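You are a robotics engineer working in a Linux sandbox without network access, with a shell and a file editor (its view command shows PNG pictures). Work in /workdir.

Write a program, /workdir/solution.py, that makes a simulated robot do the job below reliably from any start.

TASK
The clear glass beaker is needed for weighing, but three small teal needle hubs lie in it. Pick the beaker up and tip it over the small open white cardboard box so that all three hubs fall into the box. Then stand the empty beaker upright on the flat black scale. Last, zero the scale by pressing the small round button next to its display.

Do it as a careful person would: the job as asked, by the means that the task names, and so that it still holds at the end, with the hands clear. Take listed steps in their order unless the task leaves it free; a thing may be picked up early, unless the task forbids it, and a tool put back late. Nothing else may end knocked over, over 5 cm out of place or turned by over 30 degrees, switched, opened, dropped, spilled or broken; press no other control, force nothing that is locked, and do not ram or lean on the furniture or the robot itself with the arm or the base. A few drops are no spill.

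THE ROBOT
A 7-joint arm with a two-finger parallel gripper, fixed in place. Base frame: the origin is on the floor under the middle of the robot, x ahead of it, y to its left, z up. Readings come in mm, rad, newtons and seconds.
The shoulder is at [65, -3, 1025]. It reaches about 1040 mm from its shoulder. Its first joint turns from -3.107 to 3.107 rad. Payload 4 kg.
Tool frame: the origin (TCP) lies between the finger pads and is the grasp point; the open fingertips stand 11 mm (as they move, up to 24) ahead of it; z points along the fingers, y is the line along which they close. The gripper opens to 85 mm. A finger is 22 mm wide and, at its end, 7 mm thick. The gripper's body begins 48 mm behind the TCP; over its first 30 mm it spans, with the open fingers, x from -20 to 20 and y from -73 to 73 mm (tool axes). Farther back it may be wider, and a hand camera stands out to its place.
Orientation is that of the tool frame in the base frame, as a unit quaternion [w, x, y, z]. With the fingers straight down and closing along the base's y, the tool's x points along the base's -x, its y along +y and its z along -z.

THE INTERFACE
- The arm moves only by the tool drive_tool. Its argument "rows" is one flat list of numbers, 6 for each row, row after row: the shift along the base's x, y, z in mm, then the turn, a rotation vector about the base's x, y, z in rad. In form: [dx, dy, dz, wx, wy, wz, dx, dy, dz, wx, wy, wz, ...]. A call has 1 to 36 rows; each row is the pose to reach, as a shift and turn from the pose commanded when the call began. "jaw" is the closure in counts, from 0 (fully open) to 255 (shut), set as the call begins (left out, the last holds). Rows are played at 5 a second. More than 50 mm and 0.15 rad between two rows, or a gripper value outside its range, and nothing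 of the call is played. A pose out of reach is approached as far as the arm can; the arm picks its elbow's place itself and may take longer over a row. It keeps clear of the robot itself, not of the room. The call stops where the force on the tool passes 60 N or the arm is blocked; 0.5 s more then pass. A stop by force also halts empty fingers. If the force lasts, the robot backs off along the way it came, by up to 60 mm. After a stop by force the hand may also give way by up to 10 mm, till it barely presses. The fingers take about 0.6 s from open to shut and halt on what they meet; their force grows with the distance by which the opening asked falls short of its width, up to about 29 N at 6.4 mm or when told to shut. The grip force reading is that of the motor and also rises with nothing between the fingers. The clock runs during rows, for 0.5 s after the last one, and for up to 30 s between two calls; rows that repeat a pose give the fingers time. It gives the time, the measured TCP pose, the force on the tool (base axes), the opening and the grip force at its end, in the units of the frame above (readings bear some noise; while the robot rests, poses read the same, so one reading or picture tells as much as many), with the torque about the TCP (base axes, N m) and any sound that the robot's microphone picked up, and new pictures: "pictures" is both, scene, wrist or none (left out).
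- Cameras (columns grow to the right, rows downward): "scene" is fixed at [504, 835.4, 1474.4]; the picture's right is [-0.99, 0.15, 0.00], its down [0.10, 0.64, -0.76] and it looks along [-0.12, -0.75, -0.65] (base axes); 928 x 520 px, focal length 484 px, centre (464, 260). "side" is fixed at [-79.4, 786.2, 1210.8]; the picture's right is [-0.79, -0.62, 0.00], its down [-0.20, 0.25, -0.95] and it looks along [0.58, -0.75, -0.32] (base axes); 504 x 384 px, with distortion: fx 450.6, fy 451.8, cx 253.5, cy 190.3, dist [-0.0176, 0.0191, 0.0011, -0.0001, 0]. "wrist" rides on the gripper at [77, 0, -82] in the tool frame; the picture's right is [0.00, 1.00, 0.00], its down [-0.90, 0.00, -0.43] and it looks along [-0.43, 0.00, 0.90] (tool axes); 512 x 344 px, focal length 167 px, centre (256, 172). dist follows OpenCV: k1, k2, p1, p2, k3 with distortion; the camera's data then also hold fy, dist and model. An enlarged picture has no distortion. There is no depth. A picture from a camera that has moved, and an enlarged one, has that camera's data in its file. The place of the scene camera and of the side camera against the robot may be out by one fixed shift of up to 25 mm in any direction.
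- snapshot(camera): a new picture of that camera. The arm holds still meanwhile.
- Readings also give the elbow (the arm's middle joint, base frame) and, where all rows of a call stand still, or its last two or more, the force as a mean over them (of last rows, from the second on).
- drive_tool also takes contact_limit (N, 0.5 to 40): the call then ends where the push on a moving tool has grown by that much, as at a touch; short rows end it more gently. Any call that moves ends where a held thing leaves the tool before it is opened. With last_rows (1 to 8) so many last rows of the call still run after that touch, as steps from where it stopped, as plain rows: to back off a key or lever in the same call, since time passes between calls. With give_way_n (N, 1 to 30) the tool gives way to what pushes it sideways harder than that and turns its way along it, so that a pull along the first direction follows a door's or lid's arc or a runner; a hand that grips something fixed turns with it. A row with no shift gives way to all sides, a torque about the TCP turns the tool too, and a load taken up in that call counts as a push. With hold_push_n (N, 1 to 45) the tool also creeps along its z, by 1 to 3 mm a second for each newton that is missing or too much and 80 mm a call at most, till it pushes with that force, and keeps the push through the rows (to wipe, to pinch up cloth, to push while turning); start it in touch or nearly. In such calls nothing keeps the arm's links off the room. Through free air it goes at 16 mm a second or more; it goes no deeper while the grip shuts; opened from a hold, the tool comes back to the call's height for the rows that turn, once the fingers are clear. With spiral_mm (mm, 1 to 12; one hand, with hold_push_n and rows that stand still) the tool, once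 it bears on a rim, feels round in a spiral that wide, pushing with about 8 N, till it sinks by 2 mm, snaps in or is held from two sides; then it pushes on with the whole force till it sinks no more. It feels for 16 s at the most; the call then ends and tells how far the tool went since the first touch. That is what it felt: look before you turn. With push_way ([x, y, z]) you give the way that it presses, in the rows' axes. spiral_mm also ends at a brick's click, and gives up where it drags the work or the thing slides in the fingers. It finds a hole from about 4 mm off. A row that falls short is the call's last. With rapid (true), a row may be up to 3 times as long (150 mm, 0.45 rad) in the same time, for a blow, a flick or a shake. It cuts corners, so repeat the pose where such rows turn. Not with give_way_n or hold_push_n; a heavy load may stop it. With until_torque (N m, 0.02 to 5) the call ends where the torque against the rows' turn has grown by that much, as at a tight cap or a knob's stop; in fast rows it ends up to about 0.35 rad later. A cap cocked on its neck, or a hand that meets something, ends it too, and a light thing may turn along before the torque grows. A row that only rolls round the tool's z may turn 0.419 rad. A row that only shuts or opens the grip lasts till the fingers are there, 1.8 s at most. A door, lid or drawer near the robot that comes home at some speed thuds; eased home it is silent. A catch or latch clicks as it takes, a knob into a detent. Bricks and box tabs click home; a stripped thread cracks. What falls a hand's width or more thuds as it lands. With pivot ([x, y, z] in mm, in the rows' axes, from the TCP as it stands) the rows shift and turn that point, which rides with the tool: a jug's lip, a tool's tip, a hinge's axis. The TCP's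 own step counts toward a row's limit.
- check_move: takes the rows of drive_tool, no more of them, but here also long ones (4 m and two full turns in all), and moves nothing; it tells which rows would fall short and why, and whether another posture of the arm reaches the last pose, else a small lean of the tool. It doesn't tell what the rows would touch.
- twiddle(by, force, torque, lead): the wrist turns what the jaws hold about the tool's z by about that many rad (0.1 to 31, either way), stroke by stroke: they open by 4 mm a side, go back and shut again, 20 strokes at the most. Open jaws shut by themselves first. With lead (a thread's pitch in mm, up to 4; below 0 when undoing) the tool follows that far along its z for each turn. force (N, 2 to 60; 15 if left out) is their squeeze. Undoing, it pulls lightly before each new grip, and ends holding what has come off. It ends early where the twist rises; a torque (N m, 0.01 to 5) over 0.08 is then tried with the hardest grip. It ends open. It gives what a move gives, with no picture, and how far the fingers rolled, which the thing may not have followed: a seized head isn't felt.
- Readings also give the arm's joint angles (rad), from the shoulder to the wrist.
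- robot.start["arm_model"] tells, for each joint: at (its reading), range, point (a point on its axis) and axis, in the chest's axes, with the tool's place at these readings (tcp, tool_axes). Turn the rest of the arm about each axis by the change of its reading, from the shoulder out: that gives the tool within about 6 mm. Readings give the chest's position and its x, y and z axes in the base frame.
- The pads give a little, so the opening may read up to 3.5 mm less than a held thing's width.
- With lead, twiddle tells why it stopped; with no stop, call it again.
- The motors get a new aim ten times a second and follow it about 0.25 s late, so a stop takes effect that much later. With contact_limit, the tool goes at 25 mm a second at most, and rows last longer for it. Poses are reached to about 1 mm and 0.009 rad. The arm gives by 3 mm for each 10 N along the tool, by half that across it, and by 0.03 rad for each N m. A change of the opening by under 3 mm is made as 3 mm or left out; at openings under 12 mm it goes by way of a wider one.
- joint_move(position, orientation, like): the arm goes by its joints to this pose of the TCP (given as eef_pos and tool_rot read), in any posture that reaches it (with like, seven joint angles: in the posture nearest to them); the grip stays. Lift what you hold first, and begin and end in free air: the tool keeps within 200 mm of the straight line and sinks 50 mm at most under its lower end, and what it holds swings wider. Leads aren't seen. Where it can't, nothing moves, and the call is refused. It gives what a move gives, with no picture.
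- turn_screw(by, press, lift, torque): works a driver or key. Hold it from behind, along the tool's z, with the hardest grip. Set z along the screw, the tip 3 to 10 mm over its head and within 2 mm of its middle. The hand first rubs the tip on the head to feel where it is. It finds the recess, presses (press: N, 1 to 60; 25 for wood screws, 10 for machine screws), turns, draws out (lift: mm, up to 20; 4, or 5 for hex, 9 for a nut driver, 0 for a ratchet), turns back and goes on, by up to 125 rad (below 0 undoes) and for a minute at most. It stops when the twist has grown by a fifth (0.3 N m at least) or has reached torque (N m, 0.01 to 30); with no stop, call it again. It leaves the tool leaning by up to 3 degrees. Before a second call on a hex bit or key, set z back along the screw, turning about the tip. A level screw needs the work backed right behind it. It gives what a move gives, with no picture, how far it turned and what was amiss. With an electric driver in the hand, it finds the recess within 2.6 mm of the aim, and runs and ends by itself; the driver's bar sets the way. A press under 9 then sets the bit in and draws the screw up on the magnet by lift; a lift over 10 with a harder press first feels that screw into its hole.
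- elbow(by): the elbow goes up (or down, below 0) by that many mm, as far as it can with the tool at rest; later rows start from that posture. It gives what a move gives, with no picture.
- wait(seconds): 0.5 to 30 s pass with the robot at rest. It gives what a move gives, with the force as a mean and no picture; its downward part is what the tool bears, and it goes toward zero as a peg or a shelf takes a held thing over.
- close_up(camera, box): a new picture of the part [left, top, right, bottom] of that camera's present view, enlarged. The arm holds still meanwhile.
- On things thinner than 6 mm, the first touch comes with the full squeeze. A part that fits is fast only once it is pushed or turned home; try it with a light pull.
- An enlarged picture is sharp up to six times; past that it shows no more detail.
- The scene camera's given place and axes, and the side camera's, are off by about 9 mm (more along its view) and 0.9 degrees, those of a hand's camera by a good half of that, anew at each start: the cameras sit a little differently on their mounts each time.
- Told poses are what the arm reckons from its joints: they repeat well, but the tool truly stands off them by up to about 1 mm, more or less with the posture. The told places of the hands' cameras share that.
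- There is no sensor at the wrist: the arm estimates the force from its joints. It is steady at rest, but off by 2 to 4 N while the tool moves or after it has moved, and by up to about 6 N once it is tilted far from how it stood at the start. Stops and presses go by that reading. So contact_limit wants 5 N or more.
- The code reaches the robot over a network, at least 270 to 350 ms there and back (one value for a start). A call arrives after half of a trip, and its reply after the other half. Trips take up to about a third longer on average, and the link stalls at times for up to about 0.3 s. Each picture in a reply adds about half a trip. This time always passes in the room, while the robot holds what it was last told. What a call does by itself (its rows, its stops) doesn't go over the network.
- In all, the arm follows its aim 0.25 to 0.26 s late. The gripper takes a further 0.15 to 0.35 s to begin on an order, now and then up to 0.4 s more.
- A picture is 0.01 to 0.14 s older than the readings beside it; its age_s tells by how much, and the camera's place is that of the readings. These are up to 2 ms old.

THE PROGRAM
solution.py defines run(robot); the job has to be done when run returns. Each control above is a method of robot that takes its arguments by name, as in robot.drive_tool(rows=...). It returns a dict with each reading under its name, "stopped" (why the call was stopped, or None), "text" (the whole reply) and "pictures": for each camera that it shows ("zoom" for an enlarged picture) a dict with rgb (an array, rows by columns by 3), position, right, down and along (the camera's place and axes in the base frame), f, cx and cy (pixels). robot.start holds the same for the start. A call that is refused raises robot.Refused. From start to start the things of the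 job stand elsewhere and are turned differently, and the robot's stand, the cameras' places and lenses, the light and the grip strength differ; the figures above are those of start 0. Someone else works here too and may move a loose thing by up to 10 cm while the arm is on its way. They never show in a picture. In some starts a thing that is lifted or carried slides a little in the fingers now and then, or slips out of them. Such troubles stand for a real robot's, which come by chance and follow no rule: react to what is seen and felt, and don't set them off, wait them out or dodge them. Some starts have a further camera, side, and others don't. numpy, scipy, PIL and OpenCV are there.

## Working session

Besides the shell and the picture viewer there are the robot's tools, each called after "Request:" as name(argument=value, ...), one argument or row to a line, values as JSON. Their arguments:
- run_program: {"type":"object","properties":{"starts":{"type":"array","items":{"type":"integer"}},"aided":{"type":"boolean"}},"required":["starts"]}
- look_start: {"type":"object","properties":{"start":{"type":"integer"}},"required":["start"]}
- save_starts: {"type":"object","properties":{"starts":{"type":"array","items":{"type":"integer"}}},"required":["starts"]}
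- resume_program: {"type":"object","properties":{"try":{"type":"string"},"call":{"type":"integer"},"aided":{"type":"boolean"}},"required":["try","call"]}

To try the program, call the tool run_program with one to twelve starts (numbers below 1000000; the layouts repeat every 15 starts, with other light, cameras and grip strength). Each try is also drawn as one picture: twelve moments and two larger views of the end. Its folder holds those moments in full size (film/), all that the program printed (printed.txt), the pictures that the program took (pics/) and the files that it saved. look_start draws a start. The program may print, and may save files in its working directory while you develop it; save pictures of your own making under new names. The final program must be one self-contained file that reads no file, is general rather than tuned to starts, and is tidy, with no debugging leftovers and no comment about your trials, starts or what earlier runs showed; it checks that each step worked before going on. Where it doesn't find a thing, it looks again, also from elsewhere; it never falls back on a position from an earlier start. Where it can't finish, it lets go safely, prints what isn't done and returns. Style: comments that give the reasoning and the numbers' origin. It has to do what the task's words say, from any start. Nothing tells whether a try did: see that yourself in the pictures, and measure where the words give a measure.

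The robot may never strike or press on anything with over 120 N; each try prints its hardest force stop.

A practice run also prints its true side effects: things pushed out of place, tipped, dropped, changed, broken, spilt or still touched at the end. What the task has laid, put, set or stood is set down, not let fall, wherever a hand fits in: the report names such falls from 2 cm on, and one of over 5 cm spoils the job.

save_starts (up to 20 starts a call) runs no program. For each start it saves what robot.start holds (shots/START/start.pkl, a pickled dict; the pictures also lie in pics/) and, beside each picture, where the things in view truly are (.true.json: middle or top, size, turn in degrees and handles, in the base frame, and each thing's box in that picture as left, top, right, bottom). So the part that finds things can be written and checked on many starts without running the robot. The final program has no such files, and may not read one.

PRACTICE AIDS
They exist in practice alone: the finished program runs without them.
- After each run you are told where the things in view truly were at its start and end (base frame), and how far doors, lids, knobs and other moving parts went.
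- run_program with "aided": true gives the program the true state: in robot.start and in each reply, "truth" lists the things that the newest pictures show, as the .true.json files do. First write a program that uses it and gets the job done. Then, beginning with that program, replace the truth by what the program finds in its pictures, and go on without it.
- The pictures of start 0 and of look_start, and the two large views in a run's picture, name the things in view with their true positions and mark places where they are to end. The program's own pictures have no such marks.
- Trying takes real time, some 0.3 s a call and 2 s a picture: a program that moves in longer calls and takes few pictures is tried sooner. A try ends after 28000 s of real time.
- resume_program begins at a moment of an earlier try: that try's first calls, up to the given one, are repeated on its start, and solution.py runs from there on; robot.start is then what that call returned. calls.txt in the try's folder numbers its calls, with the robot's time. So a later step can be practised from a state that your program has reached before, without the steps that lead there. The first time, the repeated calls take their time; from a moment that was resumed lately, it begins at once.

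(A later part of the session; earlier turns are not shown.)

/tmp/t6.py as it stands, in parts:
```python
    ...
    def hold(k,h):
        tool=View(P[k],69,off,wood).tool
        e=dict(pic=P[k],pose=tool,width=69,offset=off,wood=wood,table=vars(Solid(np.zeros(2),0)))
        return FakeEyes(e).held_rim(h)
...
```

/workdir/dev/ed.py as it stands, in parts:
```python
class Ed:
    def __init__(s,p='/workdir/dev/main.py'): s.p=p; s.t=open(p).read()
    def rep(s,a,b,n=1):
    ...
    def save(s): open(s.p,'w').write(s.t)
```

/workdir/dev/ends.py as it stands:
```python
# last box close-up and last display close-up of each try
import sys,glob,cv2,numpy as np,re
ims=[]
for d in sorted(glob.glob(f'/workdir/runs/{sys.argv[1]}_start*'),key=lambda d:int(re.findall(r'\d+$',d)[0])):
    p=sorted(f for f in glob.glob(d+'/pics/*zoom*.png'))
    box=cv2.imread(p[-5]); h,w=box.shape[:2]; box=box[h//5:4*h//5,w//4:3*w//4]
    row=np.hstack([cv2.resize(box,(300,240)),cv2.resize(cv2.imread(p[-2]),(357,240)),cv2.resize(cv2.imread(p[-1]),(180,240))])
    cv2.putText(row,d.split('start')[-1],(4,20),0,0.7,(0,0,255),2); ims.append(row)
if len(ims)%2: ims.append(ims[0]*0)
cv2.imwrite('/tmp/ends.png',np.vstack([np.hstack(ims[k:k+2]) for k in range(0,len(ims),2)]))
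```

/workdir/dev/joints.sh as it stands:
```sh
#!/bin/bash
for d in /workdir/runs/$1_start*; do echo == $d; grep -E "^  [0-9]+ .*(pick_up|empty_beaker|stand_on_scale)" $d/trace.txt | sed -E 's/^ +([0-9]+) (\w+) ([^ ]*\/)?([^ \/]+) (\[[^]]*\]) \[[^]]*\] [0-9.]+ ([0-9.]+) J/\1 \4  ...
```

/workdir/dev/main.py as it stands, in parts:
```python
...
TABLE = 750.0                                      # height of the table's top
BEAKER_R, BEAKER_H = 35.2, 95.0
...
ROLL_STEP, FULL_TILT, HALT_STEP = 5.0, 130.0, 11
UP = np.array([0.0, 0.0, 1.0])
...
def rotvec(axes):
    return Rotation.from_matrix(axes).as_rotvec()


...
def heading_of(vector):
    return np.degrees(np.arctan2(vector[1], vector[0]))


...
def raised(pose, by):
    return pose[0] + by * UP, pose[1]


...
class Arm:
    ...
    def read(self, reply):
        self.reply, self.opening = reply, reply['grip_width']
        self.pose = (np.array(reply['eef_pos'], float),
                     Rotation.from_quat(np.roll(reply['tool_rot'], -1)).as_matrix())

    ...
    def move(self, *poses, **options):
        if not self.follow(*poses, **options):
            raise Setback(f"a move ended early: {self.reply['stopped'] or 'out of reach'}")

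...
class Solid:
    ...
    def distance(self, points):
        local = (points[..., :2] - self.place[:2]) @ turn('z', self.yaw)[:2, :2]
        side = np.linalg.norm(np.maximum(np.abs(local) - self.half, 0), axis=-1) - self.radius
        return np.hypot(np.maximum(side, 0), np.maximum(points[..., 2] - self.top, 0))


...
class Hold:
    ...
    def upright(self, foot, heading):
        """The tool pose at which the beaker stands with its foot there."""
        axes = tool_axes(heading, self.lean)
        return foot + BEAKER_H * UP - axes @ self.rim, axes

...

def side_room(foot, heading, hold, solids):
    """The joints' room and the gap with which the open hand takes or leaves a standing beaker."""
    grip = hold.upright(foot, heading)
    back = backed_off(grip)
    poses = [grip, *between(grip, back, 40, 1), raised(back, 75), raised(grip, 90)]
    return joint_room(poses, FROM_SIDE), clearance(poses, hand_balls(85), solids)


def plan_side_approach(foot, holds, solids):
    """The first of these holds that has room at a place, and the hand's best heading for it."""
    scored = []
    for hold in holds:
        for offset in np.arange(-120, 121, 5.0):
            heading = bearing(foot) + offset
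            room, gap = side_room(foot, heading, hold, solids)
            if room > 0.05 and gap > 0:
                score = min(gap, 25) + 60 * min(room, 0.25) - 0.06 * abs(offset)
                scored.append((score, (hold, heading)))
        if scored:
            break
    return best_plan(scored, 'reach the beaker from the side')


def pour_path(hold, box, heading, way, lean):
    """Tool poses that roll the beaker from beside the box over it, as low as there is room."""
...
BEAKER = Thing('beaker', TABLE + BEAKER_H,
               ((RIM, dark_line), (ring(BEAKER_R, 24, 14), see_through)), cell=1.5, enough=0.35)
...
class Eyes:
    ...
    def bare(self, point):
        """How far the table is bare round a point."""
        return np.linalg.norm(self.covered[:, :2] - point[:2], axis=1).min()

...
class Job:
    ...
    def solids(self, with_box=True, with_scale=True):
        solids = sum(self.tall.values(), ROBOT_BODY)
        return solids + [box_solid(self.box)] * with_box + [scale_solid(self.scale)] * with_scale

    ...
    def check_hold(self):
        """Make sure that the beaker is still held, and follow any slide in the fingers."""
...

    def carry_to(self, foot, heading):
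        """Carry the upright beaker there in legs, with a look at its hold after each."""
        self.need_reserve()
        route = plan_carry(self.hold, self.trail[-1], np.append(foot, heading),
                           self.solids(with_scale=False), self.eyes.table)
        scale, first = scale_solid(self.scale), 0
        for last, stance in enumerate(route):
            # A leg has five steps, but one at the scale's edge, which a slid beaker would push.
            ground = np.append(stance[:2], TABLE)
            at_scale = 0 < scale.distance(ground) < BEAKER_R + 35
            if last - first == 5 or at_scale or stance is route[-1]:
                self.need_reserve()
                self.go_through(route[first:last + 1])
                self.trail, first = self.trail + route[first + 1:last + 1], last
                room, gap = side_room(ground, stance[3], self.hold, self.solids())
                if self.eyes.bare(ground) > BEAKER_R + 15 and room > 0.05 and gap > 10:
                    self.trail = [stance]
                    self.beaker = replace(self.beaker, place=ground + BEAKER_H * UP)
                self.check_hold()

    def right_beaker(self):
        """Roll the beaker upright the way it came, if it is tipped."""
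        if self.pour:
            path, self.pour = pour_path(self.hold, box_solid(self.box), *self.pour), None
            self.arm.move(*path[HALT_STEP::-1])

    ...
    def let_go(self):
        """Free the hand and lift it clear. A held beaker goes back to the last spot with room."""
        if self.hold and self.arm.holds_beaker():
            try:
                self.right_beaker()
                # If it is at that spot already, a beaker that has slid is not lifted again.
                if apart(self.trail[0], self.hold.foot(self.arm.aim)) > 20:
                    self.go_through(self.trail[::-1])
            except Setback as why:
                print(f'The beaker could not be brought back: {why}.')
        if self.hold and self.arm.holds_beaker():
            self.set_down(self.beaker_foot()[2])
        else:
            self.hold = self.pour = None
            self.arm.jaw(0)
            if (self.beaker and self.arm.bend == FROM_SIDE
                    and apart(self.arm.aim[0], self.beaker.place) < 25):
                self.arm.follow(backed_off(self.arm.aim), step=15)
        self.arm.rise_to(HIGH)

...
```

```bash
cd /workdir; cat dev/ed.py; python3 - <<'P'
p='/workdir/dev/main.py'; s=open(p).read()
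def rep(a,b):
    global s
    assert s.count(a)==1,(s.count(a),a); s=s.replace(a,b)
rep('''def side_room(foot, heading, hold, solids):
    """The joints' room and the gap with which the open hand takes or leaves a standing beaker."""
    grip = hold.upright(foot, heading)
    back''','''def side_room(grip, solids):
    """The joints' room and the gap with which the open hand comes to this pose or leaves it."""
    back''')
rep('''            room, gap = side_room(foot, heading, hold, solids)
''','''            room, gap = side_room(hold.upright(foot, heading), solids)
''')
rep('''    def carry_to(self, foot, heading):
''','''    def note_spot(self):
        """Begin the trail anew if the beaker could be stood down right here and let go."""
        foot = self.hold.foot(self.arm.aim)
        room, gap = side_room(raised(self.arm.aim, TABLE - foot[2]), self.solids())
        if self.eyes.bare(foot) > BEAKER_R + 15 and room > 0 and gap > 10:
            self.trail = [np.append(foot, heading_of(self.arm.aim[1][:, 2]))]
            self.beaker = replace(self.beaker, place=np.append(foot[:2], BEAKER.top))

    def carry_to(self, foot, heading):
''')
rep('''            ground = np.append(stance[:2], TABLE)
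            at_scale = 0 < scale.distance(ground) < BEAKER_R + 35
''','''            at_scale = 0 < scale.distance(np.append(stance[:2], TABLE)) < BEAKER_R + 35
''')
rep('''                room, gap = side_room(ground, stance[3], self.hold, self.solids())
                if self.eyes.bare(ground) > BEAKER_R + 15 and room > 0.05 and gap > 10:
                    self.trail = [stance]
                    self.beaker = replace(self.beaker, place=ground + BEAKER_H * UP)
                self.check_hold()
''','''                self.note_spot()
                self.check_hold()
''')
rep('''                self.right_beaker()
                # If it is at that spot already''','''                self.right_beaker()
                self.note_spot()
                # If it is at that spot already''')
open(p,'w').write(s)
P
diff dev/main_v8.py dev/main.py; awk 'length>100{print FILENAME": "FNR}' dev/main.py; python3 /tmp/p2.py 0 | cut -c1-60 | head -3
```

```text
class Ed:
    def __init__(s,p='/workdir/dev/main.py'): s.p=p; s.t=open(p).read()
    def rep(s,a,b,n=1):
        assert s.t.count(a)==n,(a,s.t.count(a)); s.t=s.t.replace(a,b)
    def span(s,a,b,new):
        i=s.t.index(a); j=s.t.index(b,i); s.t=s.t[:i]+new+s.t[j:]
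    def save(s): open(s.p,'w').write(s.t)
325,327c325,326
< def side_room(foot, heading, hold, solids):
<     """The joints' room and the gap with which the open hand takes or leaves a standing beaker."""
<     grip = hold.upright(foot, heading)
---
> def side_room(grip, solids):
>     """The joints' room and the gap with which the open hand comes to this pose or leaves it."""
339c338
<             room, gap = side_room(foot, heading, hold, solids)
---
>             room, gap = side_room(hold.upright(foot, heading), solids)
1073a1073,1080
>     def note_spot(self):
>         """Begin the trail anew if the beaker could be stood down right here and let go."""
>         foot = self.hold.foot(self.arm.aim)
>         room, gap = side_room(raised(self.arm.aim, TABLE - foot[2]), self.solids())
>         if self.eyes.bare(foot) > BEAKER_R + 15 and room > 0 and gap > 10:
>             self.trail = [np.append(foot, heading_of(self.arm.aim[1][:, 2]))]
>             self.beaker = replace(self.beaker, place=np.append(foot[:2], BEAKER.top))
> 
1082,1083c1089
<             ground = np.append(stance[:2], TABLE)
<             at_scale = 0 < scale.distance(ground) < BEAKER_R + 35
---
>             at_scale = 0 < scale.distance(np.append(stance[:2], TABLE)) < BEAKER_R + 35
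1088,1091c1094
<                 room, gap = side_room(ground, stance[3], self.hold, self.solids())
<                 if self.eyes.bare(ground) > BEAKER_R + 15 and room > 0.05 and gap > 10:
<                     self.trail = [stance]
<                     self.beaker = replace(self.beaker, place=ground + BEAKER_H * UP)
---
>                 self.note_spot()
1118a1122
>                 self.note_spot()
0 h -73 -23/1 17 bare 72 pourgap 34 room 0.29  | n 12 zmax 3
1 h -52 -40/1 17 bare 70 pourgap 29 room 0.42  | n 13 zmax 3
2 h -55 15/1 18 bare 84 pourgap 34 room 0.58  | n 10 zmax 35
```

```bash
cd /workdir; python3 - <<'P'
import sys; sys.path.insert(0,'dev')
from ed import Ed
e=Ed()
e.rep('''            self.arm.move(*path[HALT_STEP::-1])
''','''            now = np.argmin([np.linalg.norm(rotvec(axes @ self.arm.aim[1].T)) for _, axes in path])
            self.arm.move(*path[now::-1])
''')
e.rep('''        self.arm.move(*pour_path(self.hold, box, *plan)[:HALT_STEP + 1])
        self.pour = plan
''','''        self.pour = plan
        self.arm.move(*pour_path(self.hold, box, *plan)[:HALT_STEP + 1])
''')
e.save()
P
awk 'length>100{print FILENAME": "FNR}' dev/main.py; sed -n '/def right_beaker/,/def empty_beaker/p' dev/main.py; cat dev/main.py dev/hook.py > solution.py
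```

```text
    def right_beaker(self):
        """Roll the beaker upright the way it came, if it is tipped."""
        if self.pour:
            path, self.pour = pour_path(self.hold, box_solid(self.box), *self.pour), None
            now = np.argmin([np.linalg.norm(rotvec(axes @ self.arm.aim[1].T)) for _, axes in path])
            self.arm.move(*path[now::-1])

    def set_down(self, height):
        """Lower the beaker till it bears on what is under it, let go and draw the hand back."""
        for _ in range(6):
            above = self.hold.foot(self.arm.aim)[2]
            # 6 N is just over the force reading's error. The move ends 12 under the table's top.
            self.arm.follow(raised(self.arm.aim, TABLE - 12 - above), step=2.5, contact_limit=6)
            reached = self.hold.foot(self.arm.pose)[2]
            # A touch at another height than expected has to come twice to be believed.
            if abs(reached - height) < 4 or above - reached < 2 or not self.arm.holds_beaker():
                break
        self.arm.jaw(0)
        self.hold = None
        self.arm.move(backed_off(self.arm.aim), step=15)

    def let_go(self):
        """Free the hand and lift it clear. A held beaker goes back to the last spot with room."""
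        if self.hold and self.arm.holds_beaker():
            try:
                self.right_beaker()
                self.note_spot()
                # If it is at that spot already, a beaker that has slid is not lifted again.
                if apart(self.trail[0], self.hold.foot(self.arm.aim)) > 20:
                    self.go_through(self.trail[::-1])
            except Setback as why:
                print(f'The beaker could not be brought back: {why}.')
        if self.hold and self.arm.holds_beaker():
            self.set_down(self.beaker_foot()[2])
        else:
            self.hold = self.pour = None
            self.arm.jaw(0)
            if (self.beaker and self.arm.bend == FROM_SIDE
                    and apart(self.arm.aim[0], self.beaker.place) < 25):
                self.arm.follow(backed_off(self.arm.aim), step=15)
        self.arm.rise_to(HIGH)

    # The steps of the task

    def tip_over_box(self):
        box = box_solid(self.box)
        self.need_reserve()
        plan = plan_pour(self.hold, box, self.solids(with_box=False), self.trail[-1],
                         self.scale.point(PAN_AT), self.eyes.bare)
        self.carry_to(self.hold.foot(pour_path(self.hold, box, *plan)[0]), plan[0])
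        self.need_reserve()
        before = self.eyes.teal_in_beaker(self.hold)
        self.pour = plan
        self.arm.move(*pour_path(self.hold, box, *plan)[:HALT_STEP + 1])
        self.check_hold()
        self.need_reserve()
        if not self.eyes.still_there(BOX, self.box):
            self.doubt(BOX, self.box)
        # Slowly (12 a second), so that the hubs drop from the lip and are not flung.
        path = pour_path(self.hold, box, *plan)[HALT_STEP:]
        self.arm.move(*path, swing=0.05)
        self.arm.read(self.arm.robot.wait(seconds=1.0))
        self.arm.move(*path[::-1])
        self.check_hold()
        self.right_beaker()
        self.check_hold()
        # Hubs are counted upright, with only the table behind the glass. One that is left would
        # be a third of the teal seen before.
        self.emptied = self.eyes.teal_in_beaker(self.hold) < max(0.12 * before, 15)

    def empty_beaker(self):
```

Request:
run_program(
  starts=[1537,524,417,305,13],
  aided=true,
)

```text
start 1537: the program ran to its end; ended at 309 s after 126 calls; force stops 0; side effects: none; picture: runs/042_start1537/film.png
truly, at the start (base frame, mm): lab beaker middle [485.0, -144.0, 797.0], turned 151.0 degrees; needle box middle [665.0, -63.0, 779.0], turned 162.0 degrees; kitchen scale pan top [465.0, 378.0, 768.0], turned 0.0 degrees; kitchen scale tare button middle [520.0, 274.0, 769.0], slid to -0.0 (shut 0.0, open 2.0); alcohol bottle cap middle [550.0, 200.0, 893.0], turned 10.0 degrees
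truly, at the end (base frame, mm): lab beaker middle [467.0, 383.0, 815.0], turned -127.0 degrees; needle box middle [665.0, -63.0, 779.0], turned 163.0 degrees; kitchen scale pan top [465.0, 378.0, 768.0], turned 0.0 degrees; kitchen scale tare button middle [520.0, 274.0, 769.0], slid to -0.0 (shut 0.0, open 2.0); alcohol bottle cap middle [550.0, 200.0, 893.0], turned 10.0 degrees; alcohol bottle middle [550.0, 200.0, 824.0], turned 10.0 degrees; kitchen scale middle [465.0, 360.0, 759.0], turned 0.0 degrees; sharps bin flap middle [686.0, 278.0, 898.0], turned to 150.0 degrees (shut 0.0, open 150.0); sharps bin middle [700.0, 240.0, 817.0], turned 20.0 degrees
truly, parts that move: kitchen scale tare button slides from 0 (shut) to 2 (open) mm: -0 at the start, -0 to 1 on the way, -0 at the end; sharps bin flap turns from 0 (shut) to 150 (open) degrees: 150 at the start, 150 to 150 on the way, 150 at the end
Setback: the beaker has slid too far in the fingers.
Done: empty the beaker
Done: get all three hubs into the box
Done: stand the beaker on the scale
Done: zero the scale

start 524: the program ran to its end; ended at 311 s after 126 calls; force stops 0; side effects: none; picture: runs/042_start524/film.png
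truly, at the start (base frame, mm): lab beaker middle [683.0, 78.0, 797.0], turned 122.0 degrees; needle box middle [543.0, -43.0, 779.0], turned -102.0 degrees; kitchen scale pan top [465.0, 428.0, 768.0], turned 0.0 degrees; kitchen scale tare button middle [520.0, 324.0, 769.0], slid to -0.0 (shut 0.0, open 2.0)
truly, at the end (base frame, mm): lab beaker middle [472.0, 433.0, 815.0], turned -179.0 degrees; needle box middle [543.0, -43.0, 779.0], turned -102.0 degrees; kitchen scale pan top [465.0, 428.0, 768.0], turned 0.0 degrees; kitchen scale tare button middle [520.0, 324.0, 769.0], slid to -0.0 (shut 0.0, open 2.0); alcohol bottle cap middle [550.0, 250.0, 893.0], turned 10.0 degrees; alcohol bottle middle [550.0, 250.0, 824.0], turned 10.0 degrees; kitchen scale middle [465.0, 410.0, 759.0], turned 0.0 degrees; sharps bin flap middle [686.0, 328.0, 898.0], turned to 150.0 degrees (shut 0.0, open 150.0); sharps bin middle [700.0, 290.0, 817.0], turned 20.0 degrees
truly, parts that move: kitchen scale tare button slides from 0 (shut) to 2 (open) mm: -0 at the start, -0 to 0.9 on the way, -0 at the end; sharps bin flap turns from 0 (shut) to 150 (open) degrees: 150 at the start, 150 to 150 on the way, 150 at the end
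Setback: the beaker has slid too far in the fingers.
Done: empty the beaker
Done: get all three hubs into the box
Done: stand the beaker on the scale
Done: zero the scale

start 417: the program ran to its end; ended at 305 s after 123 calls; force stops 0; side effects: none; picture: runs/042_start417/film.png
truly, at the start (base frame, mm): lab beaker middle [473.0, -168.0, 797.0], turned -97.0 degrees; needle box middle [629.0, -138.0, 779.0], turned -171.0 degrees; kitchen scale pan top [465.0, 378.0, 768.0], turned 0.0 degrees; kitchen scale tare button middle [520.0, 274.0, 769.0], slid to -0.0 (shut 0.0, open 2.0); alcohol bottle cap middle [550.0, 200.0, 893.0], turned 10.0 degrees; alcohol bottle middle [550.0, 200.0, 824.0], turned 10.0 degrees; sharps bin flap middle [686.0, 278.0, 898.0], turned to 150.0 degrees (shut 0.0, open 150.0); sharps bin middle [700.0, 240.0, 817.0], turned 20.0 degrees; kitchen scale middle [465.0, 360.0, 759.0], turned 0.0 degrees
truly, at the end (base frame, mm): lab beaker middle [463.0, 377.0, 815.0], turned -7.0 degrees; needle box middle [629.0, -138.0, 779.0], turned -171.0 degrees; broken needle hub middle [616.0, -130.0, 757.0], turned -178.0 degrees; kitchen scale pan top [465.0, 378.0, 768.0], turned 0.0 degrees; kitchen scale tare button middle [520.0, 274.0, 769.0], slid to -0.0 (shut 0.0, open 2.0); alcohol bottle cap middle [550.0, 200.0, 893.0], turned 10.0 degrees; alcohol bottle middle [550.0, 200.0, 824.0], turned 10.0 degrees; kitchen scale middle [465.0, 360.0, 759.0], turned 0.0 degrees; sharps bin flap middle [686.0, 278.0, 898.0], turned to 150.0 degrees (shut 0.0, open 150.0); sharps bin middle [700.0, 240.0, 817.0], turned 20.0 degrees
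truly, parts that move: kitchen scale tare button slides from 0 (shut) to 2 (open) mm: -0 at the start, -0 to 1.4 on the way, -0 at the end; sharps bin flap turns from 0 (shut) to 150 (open) degrees: 150 at the start, 150 to 150 on the way, 150 at the end
Setback: the beaker has slid too far in the fingers.
Done: empty the beaker
Done: get all three hubs into the box
Done: stand the beaker on the scale
Done: zero the scale

start 305: the program ran to its end; ended at 299 s after 118 calls; force stops 0; side effects: none; picture: runs/042_start305/film.png
truly, at the start (base frame, mm): lab beaker middle [600.0, 65.0, 797.0], turned 86.0 degrees; needle box middle [723.0, 42.0, 779.0], turned 41.0 degrees; kitchen scale pan top [515.0, 428.0, 768.0], turned 0.0 degrees; kitchen scale tare button middle [570.0, 324.0, 769.0], slid to -0.0 (shut 0.0, open 2.0); alcohol bottle cap middle [600.0, 250.0, 893.0], turned 10.0 degrees; alcohol bottle middle [600.0, 250.0, 824.0], turned 10.0 degrees
truly, at the end (base frame, mm): lab beaker middle [521.0, 425.0, 815.0], turned 124.0 degrees; needle box middle [723.0, 42.0, 779.0], turned 41.0 degrees; kitchen scale pan top [515.0, 428.0, 768.0], turned 0.0 degrees; kitchen scale tare button middle [570.0, 324.0, 769.0], slid to -0.0 (shut 0.0, open 2.0); alcohol bottle cap middle [600.0, 250.0, 893.0], turned 10.0 degrees; alcohol bottle middle [600.0, 250.0, 824.0], turned 10.0 degrees; kitchen scale middle [515.0, 410.0, 759.0], turned 0.0 degrees; sharps bin flap middle [736.0, 328.0, 898.0], turned to 150.0 degrees (shut 0.0, open 150.0); sharps bin middle [750.0, 290.0, 817.0], turned 20.0 degrees
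truly, parts that move: kitchen scale tare button slides from 0 (shut) to 2 (open) mm: -0 at the start, -0 to 1.4 on the way, -0 at the end; sharps bin flap turns from 0 (shut) to 150 (open) degrees: 150 at the start, 150 to 150 on the way, 150 at the end
Setback: the beaker has slid too far in the fingers.
Done: empty the beaker
Done: get all three hubs into the box
Done: stand the beaker on the scale
Done: zero the scale

start 13: the program ran to its end; ended at 199 s after 83 calls; force stops 0; side effects: none; picture: runs/042_start13/film.png
truly, at the start (base frame, mm): lab beaker middle [483.0, -138.0, 797.0], turned 170.0 degrees; needle box middle [688.0, -156.0, 779.0], turned 92.0 degrees; kitchen scale pan top [465.0, 378.0, 768.0], turned 0.0 degrees; kitchen scale tare button middle [520.0, 274.0, 769.0], slid to -0.0 (shut 0.0, open 2.0); alcohol bottle cap middle [550.0, 200.0, 893.0], turned 10.0 degrees; alcohol bottle middle [550.0, 200.0, 824.0], turned 10.0 degrees
truly, at the end (base frame, mm): lab beaker middle [467.0, 380.0, 815.0], turned -120.0 degrees; needle box middle [688.0, -156.0, 779.0], turned 92.0 degrees; kitchen scale pan top [465.0, 378.0, 768.0], turned 0.0 degrees; kitchen scale tare button middle [520.0, 274.0, 769.0], slid to -0.0 (shut 0.0, open 2.0); alcohol bottle cap middle [550.0, 200.0, 893.0], turned 10.0 degrees; alcohol bottle middle [550.0, 200.0, 824.0], turned 10.0 degrees; kitchen scale middle [465.0, 360.0, 759.0], turned 0.0 degrees; sharps bin flap middle [686.0, 278.0, 898.0], turned to 150.0 degrees (shut 0.0, open 150.0); sharps bin middle [700.0, 240.0, 817.0], turned 20.0 degrees
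truly, parts that move: kitchen scale tare button slides from 0 (shut) to 2 (open) mm: -0 at the start, -0 to 1.4 on the way, -0 at the end; sharps bin flap turns from 0 (shut) to 150 (open) degrees: 150 at the start, 150 to 150 on the way, 150 at the end
Done: empty the beaker
Done: get all three hubs into the box
Done: stand the beaker on the scale
Done: zero the scale
```

```bash
cd /workdir; for s in 1537 524 417 305; do echo == $s; grep -B3 -A6 "PRINT Setback" runs/042_start$s/trace.txt | sed -E 's/ J [-0-9. ]+E [0-9]+ was \[[^]]*\]//' | cut -c1-190; done
```

```text
== 1537
  31 drive_tool pick_up/go_through [ 480. -138.  835.] [-1.3, -0.8, -1.0] 68.8 91.4  
  32 elbow pick_up/go_through/lift_elbow [ 481. -139.  835.] [-2.2, -1.1, 0.4] 68.8 92.9  
held_rim [15] [ 8.6 -0.2  1. ] lean 68.1 true centre in tool [-33.1  -1.9  16.5] tilt 0
PRINT Setback: the beaker has slid too far in the fingers.
  34 drive_tool let_go/set_down [ 481. -139.  835.] [-2.0, -1.2, 0.9] 68.8 94.9 stopped in row 3: the force on the tool changed by as much as was asked; the commanded pos 
  35 drive_tool let_go/set_down/jaw [ 481. -139.  835.] [-2.0, -1.4, 0.6] 85.1 97.4  
  36 drive_tool let_go/set_down [454. -69. 875.] [-1.4, -2.7, 0.4] 85.1 99.4  
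  37 drive_tool let_go/rise_to [ 454.  -69. 1030.] [-2.0, -0.9, -1.7] 85.1 101.5  
  38 drive_tool look_round/jaw [ 454.  -69. 1030.] [-1.7, -0.6, -1.4] 85.1 103.5  
  39 drive_tool look_round/survey/travel [ 730. -117. 1029.] [-1.0, -0.7, -1.0] 85.1 107.8  
== 524
held_rim [24] [ 29.    0.2 -17.4] lean 59.7 true centre in tool [-11.8   1.    3.4] tilt 0
  52 drive_tool stand_on_scale/carry_to/go_through [571. 155. 846.] [-0.3, 1.0, -0.5] 67.5 141.2  
held_rim [25] [ 25.6   0.1 -15.6] lean 61.3 true centre in tool [-15.7   0.7   3.8] tilt 2
PRINT Setback: the beaker has slid too far in the fingers.
  54 drive_tool let_go/set_down [571. 155. 813.] [-1.4, -1.4, 0.3] 67.5 146.0 stopped in row 16: the force on the tool changed by as much as was asked; the commanded po 
  55 drive_tool let_go/set_down/jaw [571. 155. 813.] [-1.4, -1.5, -0.1] 84.8 148.4  
  56 drive_tool let_go/set_down [558.  80. 854.] [-0.5, -0.6, -0.2] 84.8 150.4  
  57 drive_tool let_go/rise_to [ 558.   81. 1030.] [-1.4, 0.1, -0.3] 84.8 152.5  
  58 drive_tool look_round/jaw [ 558.   81. 1030.] [-1.1, -0.6, -1.0] 84.8 154.5  
  59 drive_tool look_round/survey/travel [ 731.  109. 1030.] [-1.1, -0.8, -1.3] 84.8 158.2  
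== 417
  31 drive_tool pick_up/go_through [ 472. -167.  835.] [-2.7, -0.3, 1.2] 68.4 92.5  
  32 elbow pick_up/go_through/lift_elbow [ 472. -167.  835.] [-3.3, -0.4, 2.4] 68.4 93.9  
held_rim [15] [10.7  0.1  9.6] lean 67.6 true centre in tool [-31.6   0.1  21. ] tilt 0
PRINT Setback: the beaker has slid too far in the fingers.
  34 drive_tool let_go/set_down [ 472. -167.  835.] [-1.8, -1.4, 1.0] 68.4 96.2 stopped in row 3: the force on the tool changed by as much as was asked; the commanded pos 
  35 drive_tool let_go/set_down/jaw [ 472. -167.  835.] [-1.6, -1.1, -0.3] 85.2 98.8  
  36 drive_tool let_go/set_down [450. -95. 875.] [-1.5, -1.8, -0.9] 85.2 100.9  
  37 drive_tool let_go/rise_to [ 449.  -95. 1030.] [-2.7, -0.7, -0.7] 85.2 103.1  
  38 drive_tool look_round/jaw [ 449.  -95. 1030.] [-2.7, -0.4, -0.2] 85.2 105.1  
  39 drive_tool look_round/survey/travel [ 720. -162. 1030.] [-2.6, -1.9, -3.6] 85.2 109.3  
== 305
  33 drive_tool empty_beaker/tip_over_box/carry_to/go_through [644. 133. 834.] [-1.5, -1.0, -1.2] 70.4 97.7  
  34 elbow empty_beaker/tip_over_box/carry_to/go_through/lift_elbow [644. 133. 834.] [0.5, -1.3, -0.6] 70.4 99.1  
held_rim [16] [10.1 -0.1 -0.2] lean 60.4 true centre in tool [-28.7   1.7  19.1] tilt 6
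PRINT Setback: the beaker has slid too far in the fingers.
  36 drive_tool let_go/set_down [644. 133. 834.] [-0.7, -1.0, -1.3] 70.4 101.7 stopped in row 3: the force on the tool changed by as much as was asked; the commanded pos 
  37 drive_tool let_go/set_down/jaw [644. 133. 834.] [-1.8, -1.7, -2.7] 85.3 104.2  
  38 drive_tool let_go/set_down [574. 106. 875.] [-1.3, -2.0, -2.2] 85.3 106.2  
  39 drive_tool let_go/rise_to [ 574.  106. 1030.] [-1.1, -0.8, -1.7] 85.3 108.6  
  40 drive_tool look_round/jaw [ 574.  106. 1030.] [-1.1, -0.8, -1.8] 85.3 110.7  
  41 drive_tool look_round/survey/travel [ 726.  137. 1030.] [-1.1, -1.6, -1.6] 85.3 114.0  
```

```bash
cd /workdir; cp dev/main.py solution.py; cp dev/main.py dev/main_v9.py; md5sum solution.py; grep -c "development hook" solution.py
```

```text
724c369731bf0d2d51e190314529e781  solution.py
0
```

Request:
run_program(
  starts=[2109,2110,2111,2112,2113,2114,2115,2116,2117,2118,2119,2120],
)

```text
start 2109: the program ran to its end; ended at 206 s after 83 calls; force stops 0; side effects: none; picture: runs/043_start2109/film.png
truly, at the start (base frame, mm): lab beaker middle [505.0, -80.0, 797.0], turned 79.0 degrees; needle box middle [639.0, -42.0, 779.0], turned -100.0 degrees; kitchen scale pan top [415.0, 428.0, 768.0], turned 0.0 degrees; kitchen scale tare button middle [470.0, 324.0, 769.0], slid to -0.0 (shut 0.0, open 2.0); alcohol bottle cap middle [500.0, 250.0, 893.0], turned 10.0 degrees; alcohol bottle middle [500.0, 250.0, 824.0], turned 10.0 degrees; sharps bin flap middle [636.0, 328.0, 898.0], turned to 150.0 degrees (shut 0.0, open 150.0); sharps bin middle [650.0, 290.0, 817.0], turned 20.0 degrees
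truly, at the end (base frame, mm): lab beaker middle [419.0, 430.0, 815.0], turned 151.0 degrees; needle box middle [639.0, -42.0, 779.0], turned -100.0 degrees; kitchen scale pan top [415.0, 428.0, 768.0], turned 0.0 degrees; kitchen scale tare button middle [470.0, 324.0, 769.0], slid to -0.0 (shut 0.0, open 2.0); alcohol bottle cap middle [500.0, 250.0, 893.0], turned 10.0 degrees; alcohol bottle middle [500.0, 250.0, 824.0], turned 10.0 degrees; kitchen scale middle [415.0, 410.0, 759.0], turned 0.0 degrees; sharps bin flap middle [636.0, 328.0, 898.0], turned to 150.0 degrees (shut 0.0, open 150.0); sharps bin middle [650.0, 290.0, 817.0], turned 20.0 degrees
truly, parts that move: kitchen scale tare button slides from 0 (shut) to 2 (open) mm: -0 at the start, -0 to 1.4 on the way, -0 at the end; sharps bin flap turns from 0 (shut) to 150 (open) degrees: 150 at the start, 150 to 150 on the way, 150 at the end
Done: empty the beaker
Done: get all three hubs into the box
Done: stand the beaker on the scale
Done: zero the scale

start 2110: the program ran to its end; ended at 197 s after 83 calls; force stops 0; side effects: none; picture: runs/043_start2110/film.png
truly, at the start (base frame, mm): lab beaker middle [431.0, 10.0, 797.0], turned -152.0 degrees; needle box middle [708.0, -10.0, 779.0], turned -84.0 degrees; kitchen scale pan top [465.0, 478.0, 768.0], turned 0.0 degrees; kitchen scale tare button middle [520.0, 374.0, 769.0], slid to -0.0 (shut 0.0, open 2.0); alcohol bottle cap middle [550.0, 300.0, 893.0], turned 10.0 degrees; alcohol bottle middle [550.0, 300.0, 824.0], turned 10.0 degrees
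truly, at the end (base frame, mm): lab beaker middle [467.0, 480.0, 815.0], turned -69.0 degrees; needle box middle [708.0, -10.0, 779.0], turned -84.0 degrees; kitchen scale pan top [465.0, 478.0, 768.0], turned 0.0 degrees; kitchen scale tare button middle [520.0, 374.0, 769.0], slid to -0.0 (shut 0.0, open 2.0); alcohol bottle cap middle [550.0, 300.0, 893.0], turned 10.0 degrees; alcohol bottle middle [550.0, 300.0, 824.0], turned 10.0 degrees; kitchen scale middle [465.0, 460.0, 759.0], turned 0.0 degrees; sharps bin flap middle [686.0, 378.0, 898.0], turned to 150.0 degrees (shut 0.0, open 150.0); sharps bin middle [700.0, 340.0, 817.0], turned 20.0 degrees
truly, parts that move: kitchen scale tare button slides from 0 (shut) to 2 (open) mm: -0 at the start, -0 to 0.8 on the way, -0 at the end; sharps bin flap turns from 0 (shut) to 150 (open) degrees: 150 at the start, 150 to 150 on the way, 150 at the end
Done: empty the beaker
Done: get all three hubs into the box
Done: stand the beaker on the scale
Done: zero the scale

start 2111: the program ran to its end; ended at 190 s after 80 calls; force stops 0; side effects: none; picture: runs/043_start2111/film.png
truly, at the start (base frame, mm): lab beaker middle [606.0, -16.0, 797.0], turned 57.0 degrees; needle box middle [629.0, -143.0, 779.0], turned -109.0 degrees; kitchen scale pan top [465.0, 378.0, 768.0], turned 0.0 degrees; kitchen scale tare button middle [520.0, 274.0, 769.0], slid to -0.0 (shut 0.0, open 2.0); alcohol bottle cap middle [550.0, 200.0, 893.0], turned 10.0 degrees; kitchen scale middle [465.0, 360.0, 759.0], turned 0.0 degrees; sharps bin flap middle [686.0, 278.0, 898.0], turned to 150.0 degrees (shut 0.0, open 150.0); alcohol bottle middle [550.0, 200.0, 824.0], turned 10.0 degrees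; sharps bin middle [700.0, 240.0, 817.0], turned 20.0 degrees
truly, at the end (base frame, mm): lab beaker middle [468.0, 377.0, 815.0], turned 101.0 degrees; needle box middle [629.0, -143.0, 779.0], turned -109.0 degrees; kitchen scale pan top [465.0, 378.0, 768.0], turned 0.0 degrees; kitchen scale tare button middle [520.0, 274.0, 769.0], slid to -0.0 (shut 0.0, open 2.0); alcohol bottle cap middle [550.0, 200.0, 893.0], turned 10.0 degrees; alcohol bottle middle [550.0, 200.0, 824.0], turned 10.0 degrees; kitchen scale middle [465.0, 360.0, 759.0], turned 0.0 degrees; sharps bin flap middle [686.0, 278.0, 898.0], turned to 150.0 degrees (shut 0.0, open 150.0); sharps bin middle [700.0, 240.0, 817.0], turned 20.0 degrees
truly, parts that move: kitchen scale tare button slides from 0 (shut) to 2 (open) mm: -0 at the start, -0 to 1 on the way, -0 at the end; sharps bin flap turns from 0 (shut) to 150 (open) degrees: 150 at the start, 150 to 150 on the way, 150 at the end
Done: empty the beaker
Done: get all three hubs into the box
Done: stand the beaker on the scale
Done: zero the scale

start 2112: the program ran to its end; ended at 205 s after 85 calls; force stops 0; side effects: none; picture: runs/043_start2112/film.png
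truly, at the start (base frame, mm): lab beaker middle [473.0, -168.0, 797.0], turned -97.0 degrees; needle box middle [629.0, -138.0, 779.0], turned -171.0 degrees; kitchen scale pan top [465.0, 378.0, 768.0], turned 0.0 degrees; kitchen scale tare button middle [520.0, 274.0, 769.0], slid to -0.0 (shut 0.0, open 2.0); alcohol bottle cap middle [550.0, 200.0, 893.0], turned 10.0 degrees
truly, at the end (base frame, mm): lab beaker middle [465.0, 381.0, 815.0], turned -17.0 degrees; needle box middle [629.0, -138.0, 779.0], turned -171.0 degrees; kitchen scale pan top [465.0, 378.0, 768.0], turned 0.0 degrees; kitchen scale tare button middle [520.0, 274.0, 769.0], slid to -0.0 (shut 0.0, open 2.0); alcohol bottle cap middle [550.0, 200.0, 893.0], turned 10.0 degrees; alcohol bottle middle [550.0, 200.0, 824.0], turned 10.0 degrees; kitchen scale middle [465.0, 360.0, 759.0], turned 0.0 degrees; sharps bin flap middle [686.0, 278.0, 898.0], turned to 150.0 degrees (shut 0.0, open 150.0); sharps bin middle [700.0, 240.0, 817.0], turned 20.0 degrees
truly, parts that move: kitchen scale tare button slides from 0 (shut) to 2 (open) mm: -0 at the start, -0 to 1.4 on the way, -0 at the end; sharps bin flap turns from 0 (shut) to 150 (open) degrees: 150 at the start, 150 to 150 on the way, 150 at the end
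Done: empty the beaker
Done: get all three hubs into the box
Done: stand the beaker on the scale
Done: zero the scale

start 2113: the program ran to its end; ended at 196 s after 83 calls; force stops 0; side effects: none; picture: runs/043_start2113/film.png
truly, at the start (base frame, mm): lab beaker middle [483.0, -138.0, 797.0], turned 170.0 degrees; needle box middle [688.0, -156.0, 779.0], turned 92.0 degrees; kitchen scale pan top [465.0, 378.0, 768.0], turned 0.0 degrees; kitchen scale tare button middle [520.0, 274.0, 769.0], slid to -0.0 (shut 0.0, open 2.0)
truly, at the end (base frame, mm): lab beaker middle [466.0, 379.0, 815.0], turned -114.0 degrees; needle box middle [688.0, -156.0, 779.0], turned 92.0 degrees; kitchen scale pan top [465.0, 378.0, 768.0], turned 0.0 degrees; kitchen scale tare button middle [520.0, 274.0, 769.0], slid to -0.0 (shut 0.0, open 2.0); alcohol bottle cap middle [550.0, 200.0, 893.0], turned 10.0 degrees; alcohol bottle middle [550.0, 200.0, 824.0], turned 10.0 degrees; kitchen scale middle [465.0, 360.0, 759.0], turned 0.0 degrees; sharps bin flap middle [686.0, 278.0, 898.0], turned to 150.0 degrees (shut 0.0, open 150.0); sharps bin middle [700.0, 240.0, 817.0], turned 20.0 degrees
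truly, parts that move: kitchen scale tare button slides from 0 (shut) to 2 (open) mm: -0 at the start, -0 to 1.5 on the way, -0 at the end; sharps bin flap turns from 0 (shut) to 150 (open) degrees: 150 at the start, 150 to 150 on the way, 150 at the end
Done: empty the beaker
Done: get all three hubs into the box
Done: stand the beaker on the scale
Done: zero the scale

start 2114: the program ran to its end; ended at 208 s after 86 calls; force stops 0; side effects: none; picture: runs/043_start2114/film.png
truly, at the start (base frame, mm): lab beaker middle [683.0, 78.0, 797.0], turned 122.0 degrees; needle box middle [543.0, -43.0, 779.0], turned -102.0 degrees; kitchen scale pan top [465.0, 428.0, 768.0], turned 0.0 degrees; kitchen scale tare button middle [520.0, 324.0, 769.0], slid to -0.0 (shut 0.0, open 2.0); alcohol bottle cap middle [550.0, 250.0, 893.0], turned 10.0 degrees; alcohol bottle middle [550.0, 250.0, 824.0], turned 10.0 degrees; sharps bin flap middle [686.0, 328.0, 898.0], turned to 150.0 degrees (shut 0.0, open 150.0); sharps bin middle [700.0, 290.0, 817.0], turned 20.0 degrees
truly, at the end (base frame, mm): lab beaker middle [468.0, 431.0, 815.0], turned 152.0 degrees; needle box middle [543.0, -43.0, 779.0], turned -102.0 degrees; kitchen scale pan top [465.0, 428.0, 768.0], turned 0.0 degrees; kitchen scale tare button middle [520.0, 324.0, 769.0], slid to -0.0 (shut 0.0, open 2.0); alcohol bottle cap middle [550.0, 250.0, 893.0], turned 10.0 degrees; alcohol bottle middle [550.0, 250.0, 824.0], turned 10.0 degrees; kitchen scale middle [465.0, 410.0, 759.0], turned 0.0 degrees; sharps bin flap middle [686.0, 328.0, 898.0], turned to 150.0 degrees (shut 0.0, open 150.0); sharps bin middle [700.0, 290.0, 817.0], turned 20.0 degrees
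truly, parts that move: kitchen scale tare button slides from 0 (shut) to 2 (open) mm: -0 at the start, -0 to 1.4 on the way, -0 at the end; sharps bin flap turns from 0 (shut) to 150 (open) degrees: 150 at the start, 150 to 150 on the way, 150 at the end
Done: empty the beaker
Done: get all three hubs into the box
Done: stand the beaker on the scale
Done: zero the scale

start 2115: the program ran to its end; ended at 201 s after 85 calls; force stops 0; side effects: none; picture: runs/043_start2115/film.png
truly, at the start (base frame, mm): lab beaker middle [414.0, -79.0, 797.0], turned -170.0 degrees; needle box middle [636.0, -83.0, 779.0], turned -76.0 degrees; kitchen scale pan top [465.0, 428.0, 768.0], turned 0.0 degrees; kitchen scale tare button middle [520.0, 324.0, 769.0], slid to -0.0 (shut 0.0, open 2.0); alcohol bottle cap middle [550.0, 250.0, 893.0], turned 10.0 degrees; alcohol bottle middle [550.0, 250.0, 824.0], turned 10.0 degrees; sharps bin flap middle [686.0, 328.0, 898.0], turned to 150.0 degrees (shut 0.0, open 150.0)
truly, at the end (base frame, mm): lab beaker middle [466.0, 427.0, 815.0], turned -82.0 degrees; needle box middle [636.0, -83.0, 779.0], turned -76.0 degrees; kitchen scale pan top [465.0, 428.0, 768.0], turned 0.0 degrees; kitchen scale tare button middle [520.0, 324.0, 769.0], slid to -0.0 (shut 0.0, open 2.0); alcohol bottle cap middle [550.0, 250.0, 893.0], turned 10.0 degrees; alcohol bottle middle [550.0, 250.0, 824.0], turned 10.0 degrees; kitchen scale middle [465.0, 410.0, 759.0], turned 0.0 degrees; sharps bin flap middle [686.0, 328.0, 898.0], turned to 150.0 degrees (shut 0.0, open 150.0); sharps bin middle [700.0, 290.0, 817.0], turned 20.0 degrees
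truly, parts that move: kitchen scale tare button slides from 0 (shut) to 2 (open) mm: -0 at the start, -0 to 1.4 on the way, -0 at the end; sharps bin flap turns from 0 (shut) to 150 (open) degrees: 150 at the start, 150 to 150 on the way, 150 at the end
Done: empty the beaker
Done: get all three hubs into the box
Done: stand the beaker on the scale
Done: zero the scale

start 2116: the program ran to its end; ended at 209 s after 86 calls; force stops 0; side effects: none; picture: runs/043_start2116/film.png
truly, at the start (base frame, mm): lab beaker middle [412.0, 48.0, 797.0], turned -7.0 degrees; needle box middle [622.0, -101.0, 779.0], turned 100.0 degrees; kitchen scale pan top [465.0, 428.0, 768.0], turned 0.0 degrees; kitchen scale tare button middle [520.0, 324.0, 769.0], slid to -0.0 (shut 0.0, open 2.0)
truly, at the end (base frame, mm): lab beaker middle [467.0, 425.0, 815.0], turned 62.0 degrees; needle box middle [622.0, -101.0, 779.0], turned 100.0 degrees; kitchen scale pan top [465.0, 428.0, 768.0], turned 0.0 degrees; kitchen scale tare button middle [520.0, 324.0, 769.0], slid to -0.0 (shut 0.0, open 2.0); alcohol bottle cap middle [550.0, 250.0, 893.0], turned 10.0 degrees; alcohol bottle middle [550.0, 250.0, 824.0], turned 10.0 degrees; kitchen scale middle [465.0, 410.0, 759.0], turned 0.0 degrees; sharps bin flap middle [686.0, 328.0, 898.0], turned to 150.0 degrees (shut 0.0, open 150.0); sharps bin middle [700.0, 290.0, 817.0], turned 20.0 degrees
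truly, parts that move: kitchen scale tare button slides from 0 (shut) to 2 (open) mm: -0 at the start, -0 to 1.1 on the way, -0 at the end; sharps bin flap turns from 0 (shut) to 150 (open) degrees: 150 at the start, 150 to 150 on the way, 150 at the end
Done: empty the beaker
Done: get all three hubs into the box
Done: stand the beaker on the scale
Done: zero the scale

start 2117: the program ran to its end; ended at 202 s after 83 calls; force stops 0; side effects: none; picture: runs/043_start2117/film.png
truly, at the start (base frame, mm): lab beaker middle [534.0, -81.0, 797.0], turned -120.0 degrees; needle box middle [789.0, -5.0, 779.0], turned -85.0 degrees; kitchen scale pan top [515.0, 428.0, 768.0], turned 0.0 degrees; kitchen scale tare button middle [570.0, 324.0, 769.0], slid to -0.0 (shut 0.0, open 2.0); alcohol bottle cap middle [600.0, 250.0, 893.0], turned 10.0 degrees; kitchen scale middle [515.0, 410.0, 759.0], turned 0.0 degrees; alcohol bottle middle [600.0, 250.0, 824.0], turned 10.0 degrees
truly, at the end (base frame, mm): lab beaker middle [516.0, 432.0, 815.0], turned -49.0 degrees; needle box middle [789.0, -5.0, 779.0], turned -85.0 degrees; kitchen scale pan top [515.0, 428.0, 768.0], turned 0.0 degrees; kitchen scale tare button middle [570.0, 324.0, 769.0], slid to -0.0 (shut 0.0, open 2.0); alcohol bottle cap middle [600.0, 250.0, 893.0], turned 10.0 degrees; alcohol bottle middle [600.0, 250.0, 824.0], turned 10.0 degrees; kitchen scale middle [515.0, 410.0, 759.0], turned 0.0 degrees; sharps bin flap middle [736.0, 328.0, 898.0], turned to 150.0 degrees (shut 0.0, open 150.0); sharps bin middle [750.0, 290.0, 817.0], turned 20.0 degrees
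truly, parts that move: kitchen scale tare button slides from 0 (shut) to 2 (open) mm: -0 at the start, -0 to 0.9 on the way, -0 at the end; sharps bin flap turns from 0 (shut) to 150 (open) degrees: 150 at the start, 150 to 150 on the way, 150 at the end
Done: empty the beaker
Done: get all three hubs into the box
Done: stand the beaker on the scale
Done: zero the scale

start 2118: the program ran to its end; ended at 201 s after 86 calls; force stops 0; side effects: none; picture: runs/043_start2118/film.png
truly, at the start (base frame, mm): lab beaker middle [577.0, -69.0, 797.0], turned -69.0 degrees; needle box middle [547.0, 64.0, 779.0], turned -120.0 degrees; broken needle hub middle [559.0, -78.0, 756.0], turned -69.0 degrees; kitchen scale pan top [465.0, 428.0, 768.0], turned 0.0 degrees; kitchen scale tare button middle [520.0, 324.0, 769.0], slid to -0.0 (shut 0.0, open 2.0); alcohol bottle cap middle [550.0, 250.0, 893.0], turned 10.0 degrees; alcohol bottle middle [550.0, 250.0, 824.0], turned 10.0 degrees; kitchen scale middle [465.0, 410.0, 759.0], turned 0.0 degrees; sharps bin flap middle [686.0, 328.0, 898.0], turned to 150.0 degrees (shut 0.0, open 150.0)
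truly, at the end (base frame, mm): lab beaker middle [466.0, 429.0, 815.0], turned -99.0 degrees; needle box middle [547.0, 64.0, 779.0], turned -120.0 degrees; kitchen scale pan top [465.0, 428.0, 768.0], turned 0.0 degrees; kitchen scale tare button middle [520.0, 324.0, 769.0], slid to -0.0 (shut 0.0, open 2.0); alcohol bottle cap middle [550.0, 250.0, 893.0], turned 10.0 degrees; alcohol bottle middle [550.0, 250.0, 824.0], turned 10.0 degrees; kitchen scale middle [465.0, 410.0, 759.0], turned 0.0 degrees; sharps bin flap middle [686.0, 328.0, 898.0], turned to 150.0 degrees (shut 0.0, open 150.0); sharps bin middle [700.0, 290.0, 817.0], turned 20.0 degrees
truly, parts that move: kitchen scale tare button slides from 0 (shut) to 2 (open) mm: -0 at the start, -0 to 1.4 on the way, -0 at the end; sharps bin flap turns from 0 (shut) to 150 (open) degrees: 150 at the start, 150 to 150 on the way, 150 at the end
Done: empty the beaker
Done: get all three hubs into the box
Done: stand the beaker on the scale
Done: zero the scale

start 2119: the program ran to its end; ended at 209 s after 86 calls; force stops 0; side effects: none; picture: runs/043_start2119/film.png
truly, at the start (base frame, mm): lab beaker middle [413.0, 3.0, 797.0], turned 76.0 degrees; needle box middle [733.0, -52.0, 779.0], turned -86.0 degrees; kitchen scale pan top [415.0, 428.0, 768.0], turned 0.0 degrees; kitchen scale tare button middle [470.0, 324.0, 769.0], slid to -0.0 (shut 0.0, open 2.0); alcohol bottle cap middle [500.0, 250.0, 893.0], turned 10.0 degrees; kitchen scale middle [415.0, 410.0, 759.0], turned 0.0 degrees; alcohol bottle middle [500.0, 250.0, 824.0], turned 10.0 degrees
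truly, at the end (base frame, mm): lab beaker middle [417.0, 424.0, 815.0], turned 149.0 degrees; needle box middle [733.0, -52.0, 779.0], turned -86.0 degrees; kitchen scale pan top [415.0, 428.0, 768.0], turned 0.0 degrees; kitchen scale tare button middle [470.0, 324.0, 769.0], slid to -0.0 (shut 0.0, open 2.0); alcohol bottle cap middle [500.0, 250.0, 893.0], turned 10.0 degrees; alcohol bottle middle [500.0, 250.0, 824.0], turned 10.0 degrees; kitchen scale middle [415.0, 410.0, 759.0], turned 0.0 degrees; sharps bin flap middle [636.0, 328.0, 898.0], turned to 150.0 degrees (shut 0.0, open 150.0); sharps bin middle [650.0, 290.0, 817.0], turned 20.0 degrees
truly, parts that move: kitchen scale tare button slides from 0 (shut) to 2 (open) mm: -0 at the start, -0 to 1.3 on the way, -0 at the end; sharps bin flap turns from 0 (shut) to 150 (open) degrees: 150 at the start, 150 to 150 on the way, 150 at the end
Done: empty the beaker
Done: get all three hubs into the box
Done: stand the beaker on the scale
Done: zero the scale

start 2120: the program ran to its end; ended at 200 s after 85 calls; force stops 0; side effects: none; picture: runs/043_start2120/film.png
truly, at the start (base frame, mm): lab beaker middle [600.0, 65.0, 797.0], turned 86.0 degrees; needle box middle [723.0, 42.0, 779.0], turned 41.0 degrees; kitchen scale pan top [515.0, 428.0, 768.0], turned 0.0 degrees; kitchen scale tare button middle [570.0, 324.0, 769.0], slid to -0.0 (shut 0.0, open 2.0); alcohol bottle cap middle [600.0, 250.0, 893.0], turned 10.0 degrees
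truly, at the end (base frame, mm): lab beaker middle [519.0, 428.0, 815.0], turned 117.0 degrees; needle box middle [723.0, 42.0, 779.0], turned 41.0 degrees; kitchen scale pan top [515.0, 428.0, 768.0], turned 0.0 degrees; kitchen scale tare button middle [570.0, 324.0, 769.0], slid to -0.0 (shut 0.0, open 2.0); alcohol bottle cap middle [600.0, 250.0, 893.0], turned 10.0 degrees; alcohol bottle middle [600.0, 250.0, 824.0], turned 10.0 degrees; kitchen scale middle [515.0, 410.0, 759.0], turned 0.0 degrees; sharps bin flap middle [736.0, 328.0, 898.0], turned to 150.0 degrees (shut 0.0, open 150.0); sharps bin middle [750.0, 290.0, 817.0], turned 20.0 degrees
truly, parts that move: kitchen scale tare button slides from 0 (shut) to 2 (open) mm: -0 at the start, -0 to 1.4 on the way, -0 at the end; sharps bin flap turns from 0 (shut) to 150 (open) degrees: 150 at the start, 150 to 150 on the way, 150 at the end
Done: empty the beaker
Done: get all three hubs into the box
Done: stand the beaker on the scale
Done: zero the scale
```

```bash
cd /workdir; python3 dev/ends.py 043
```

```text
(no output)
```

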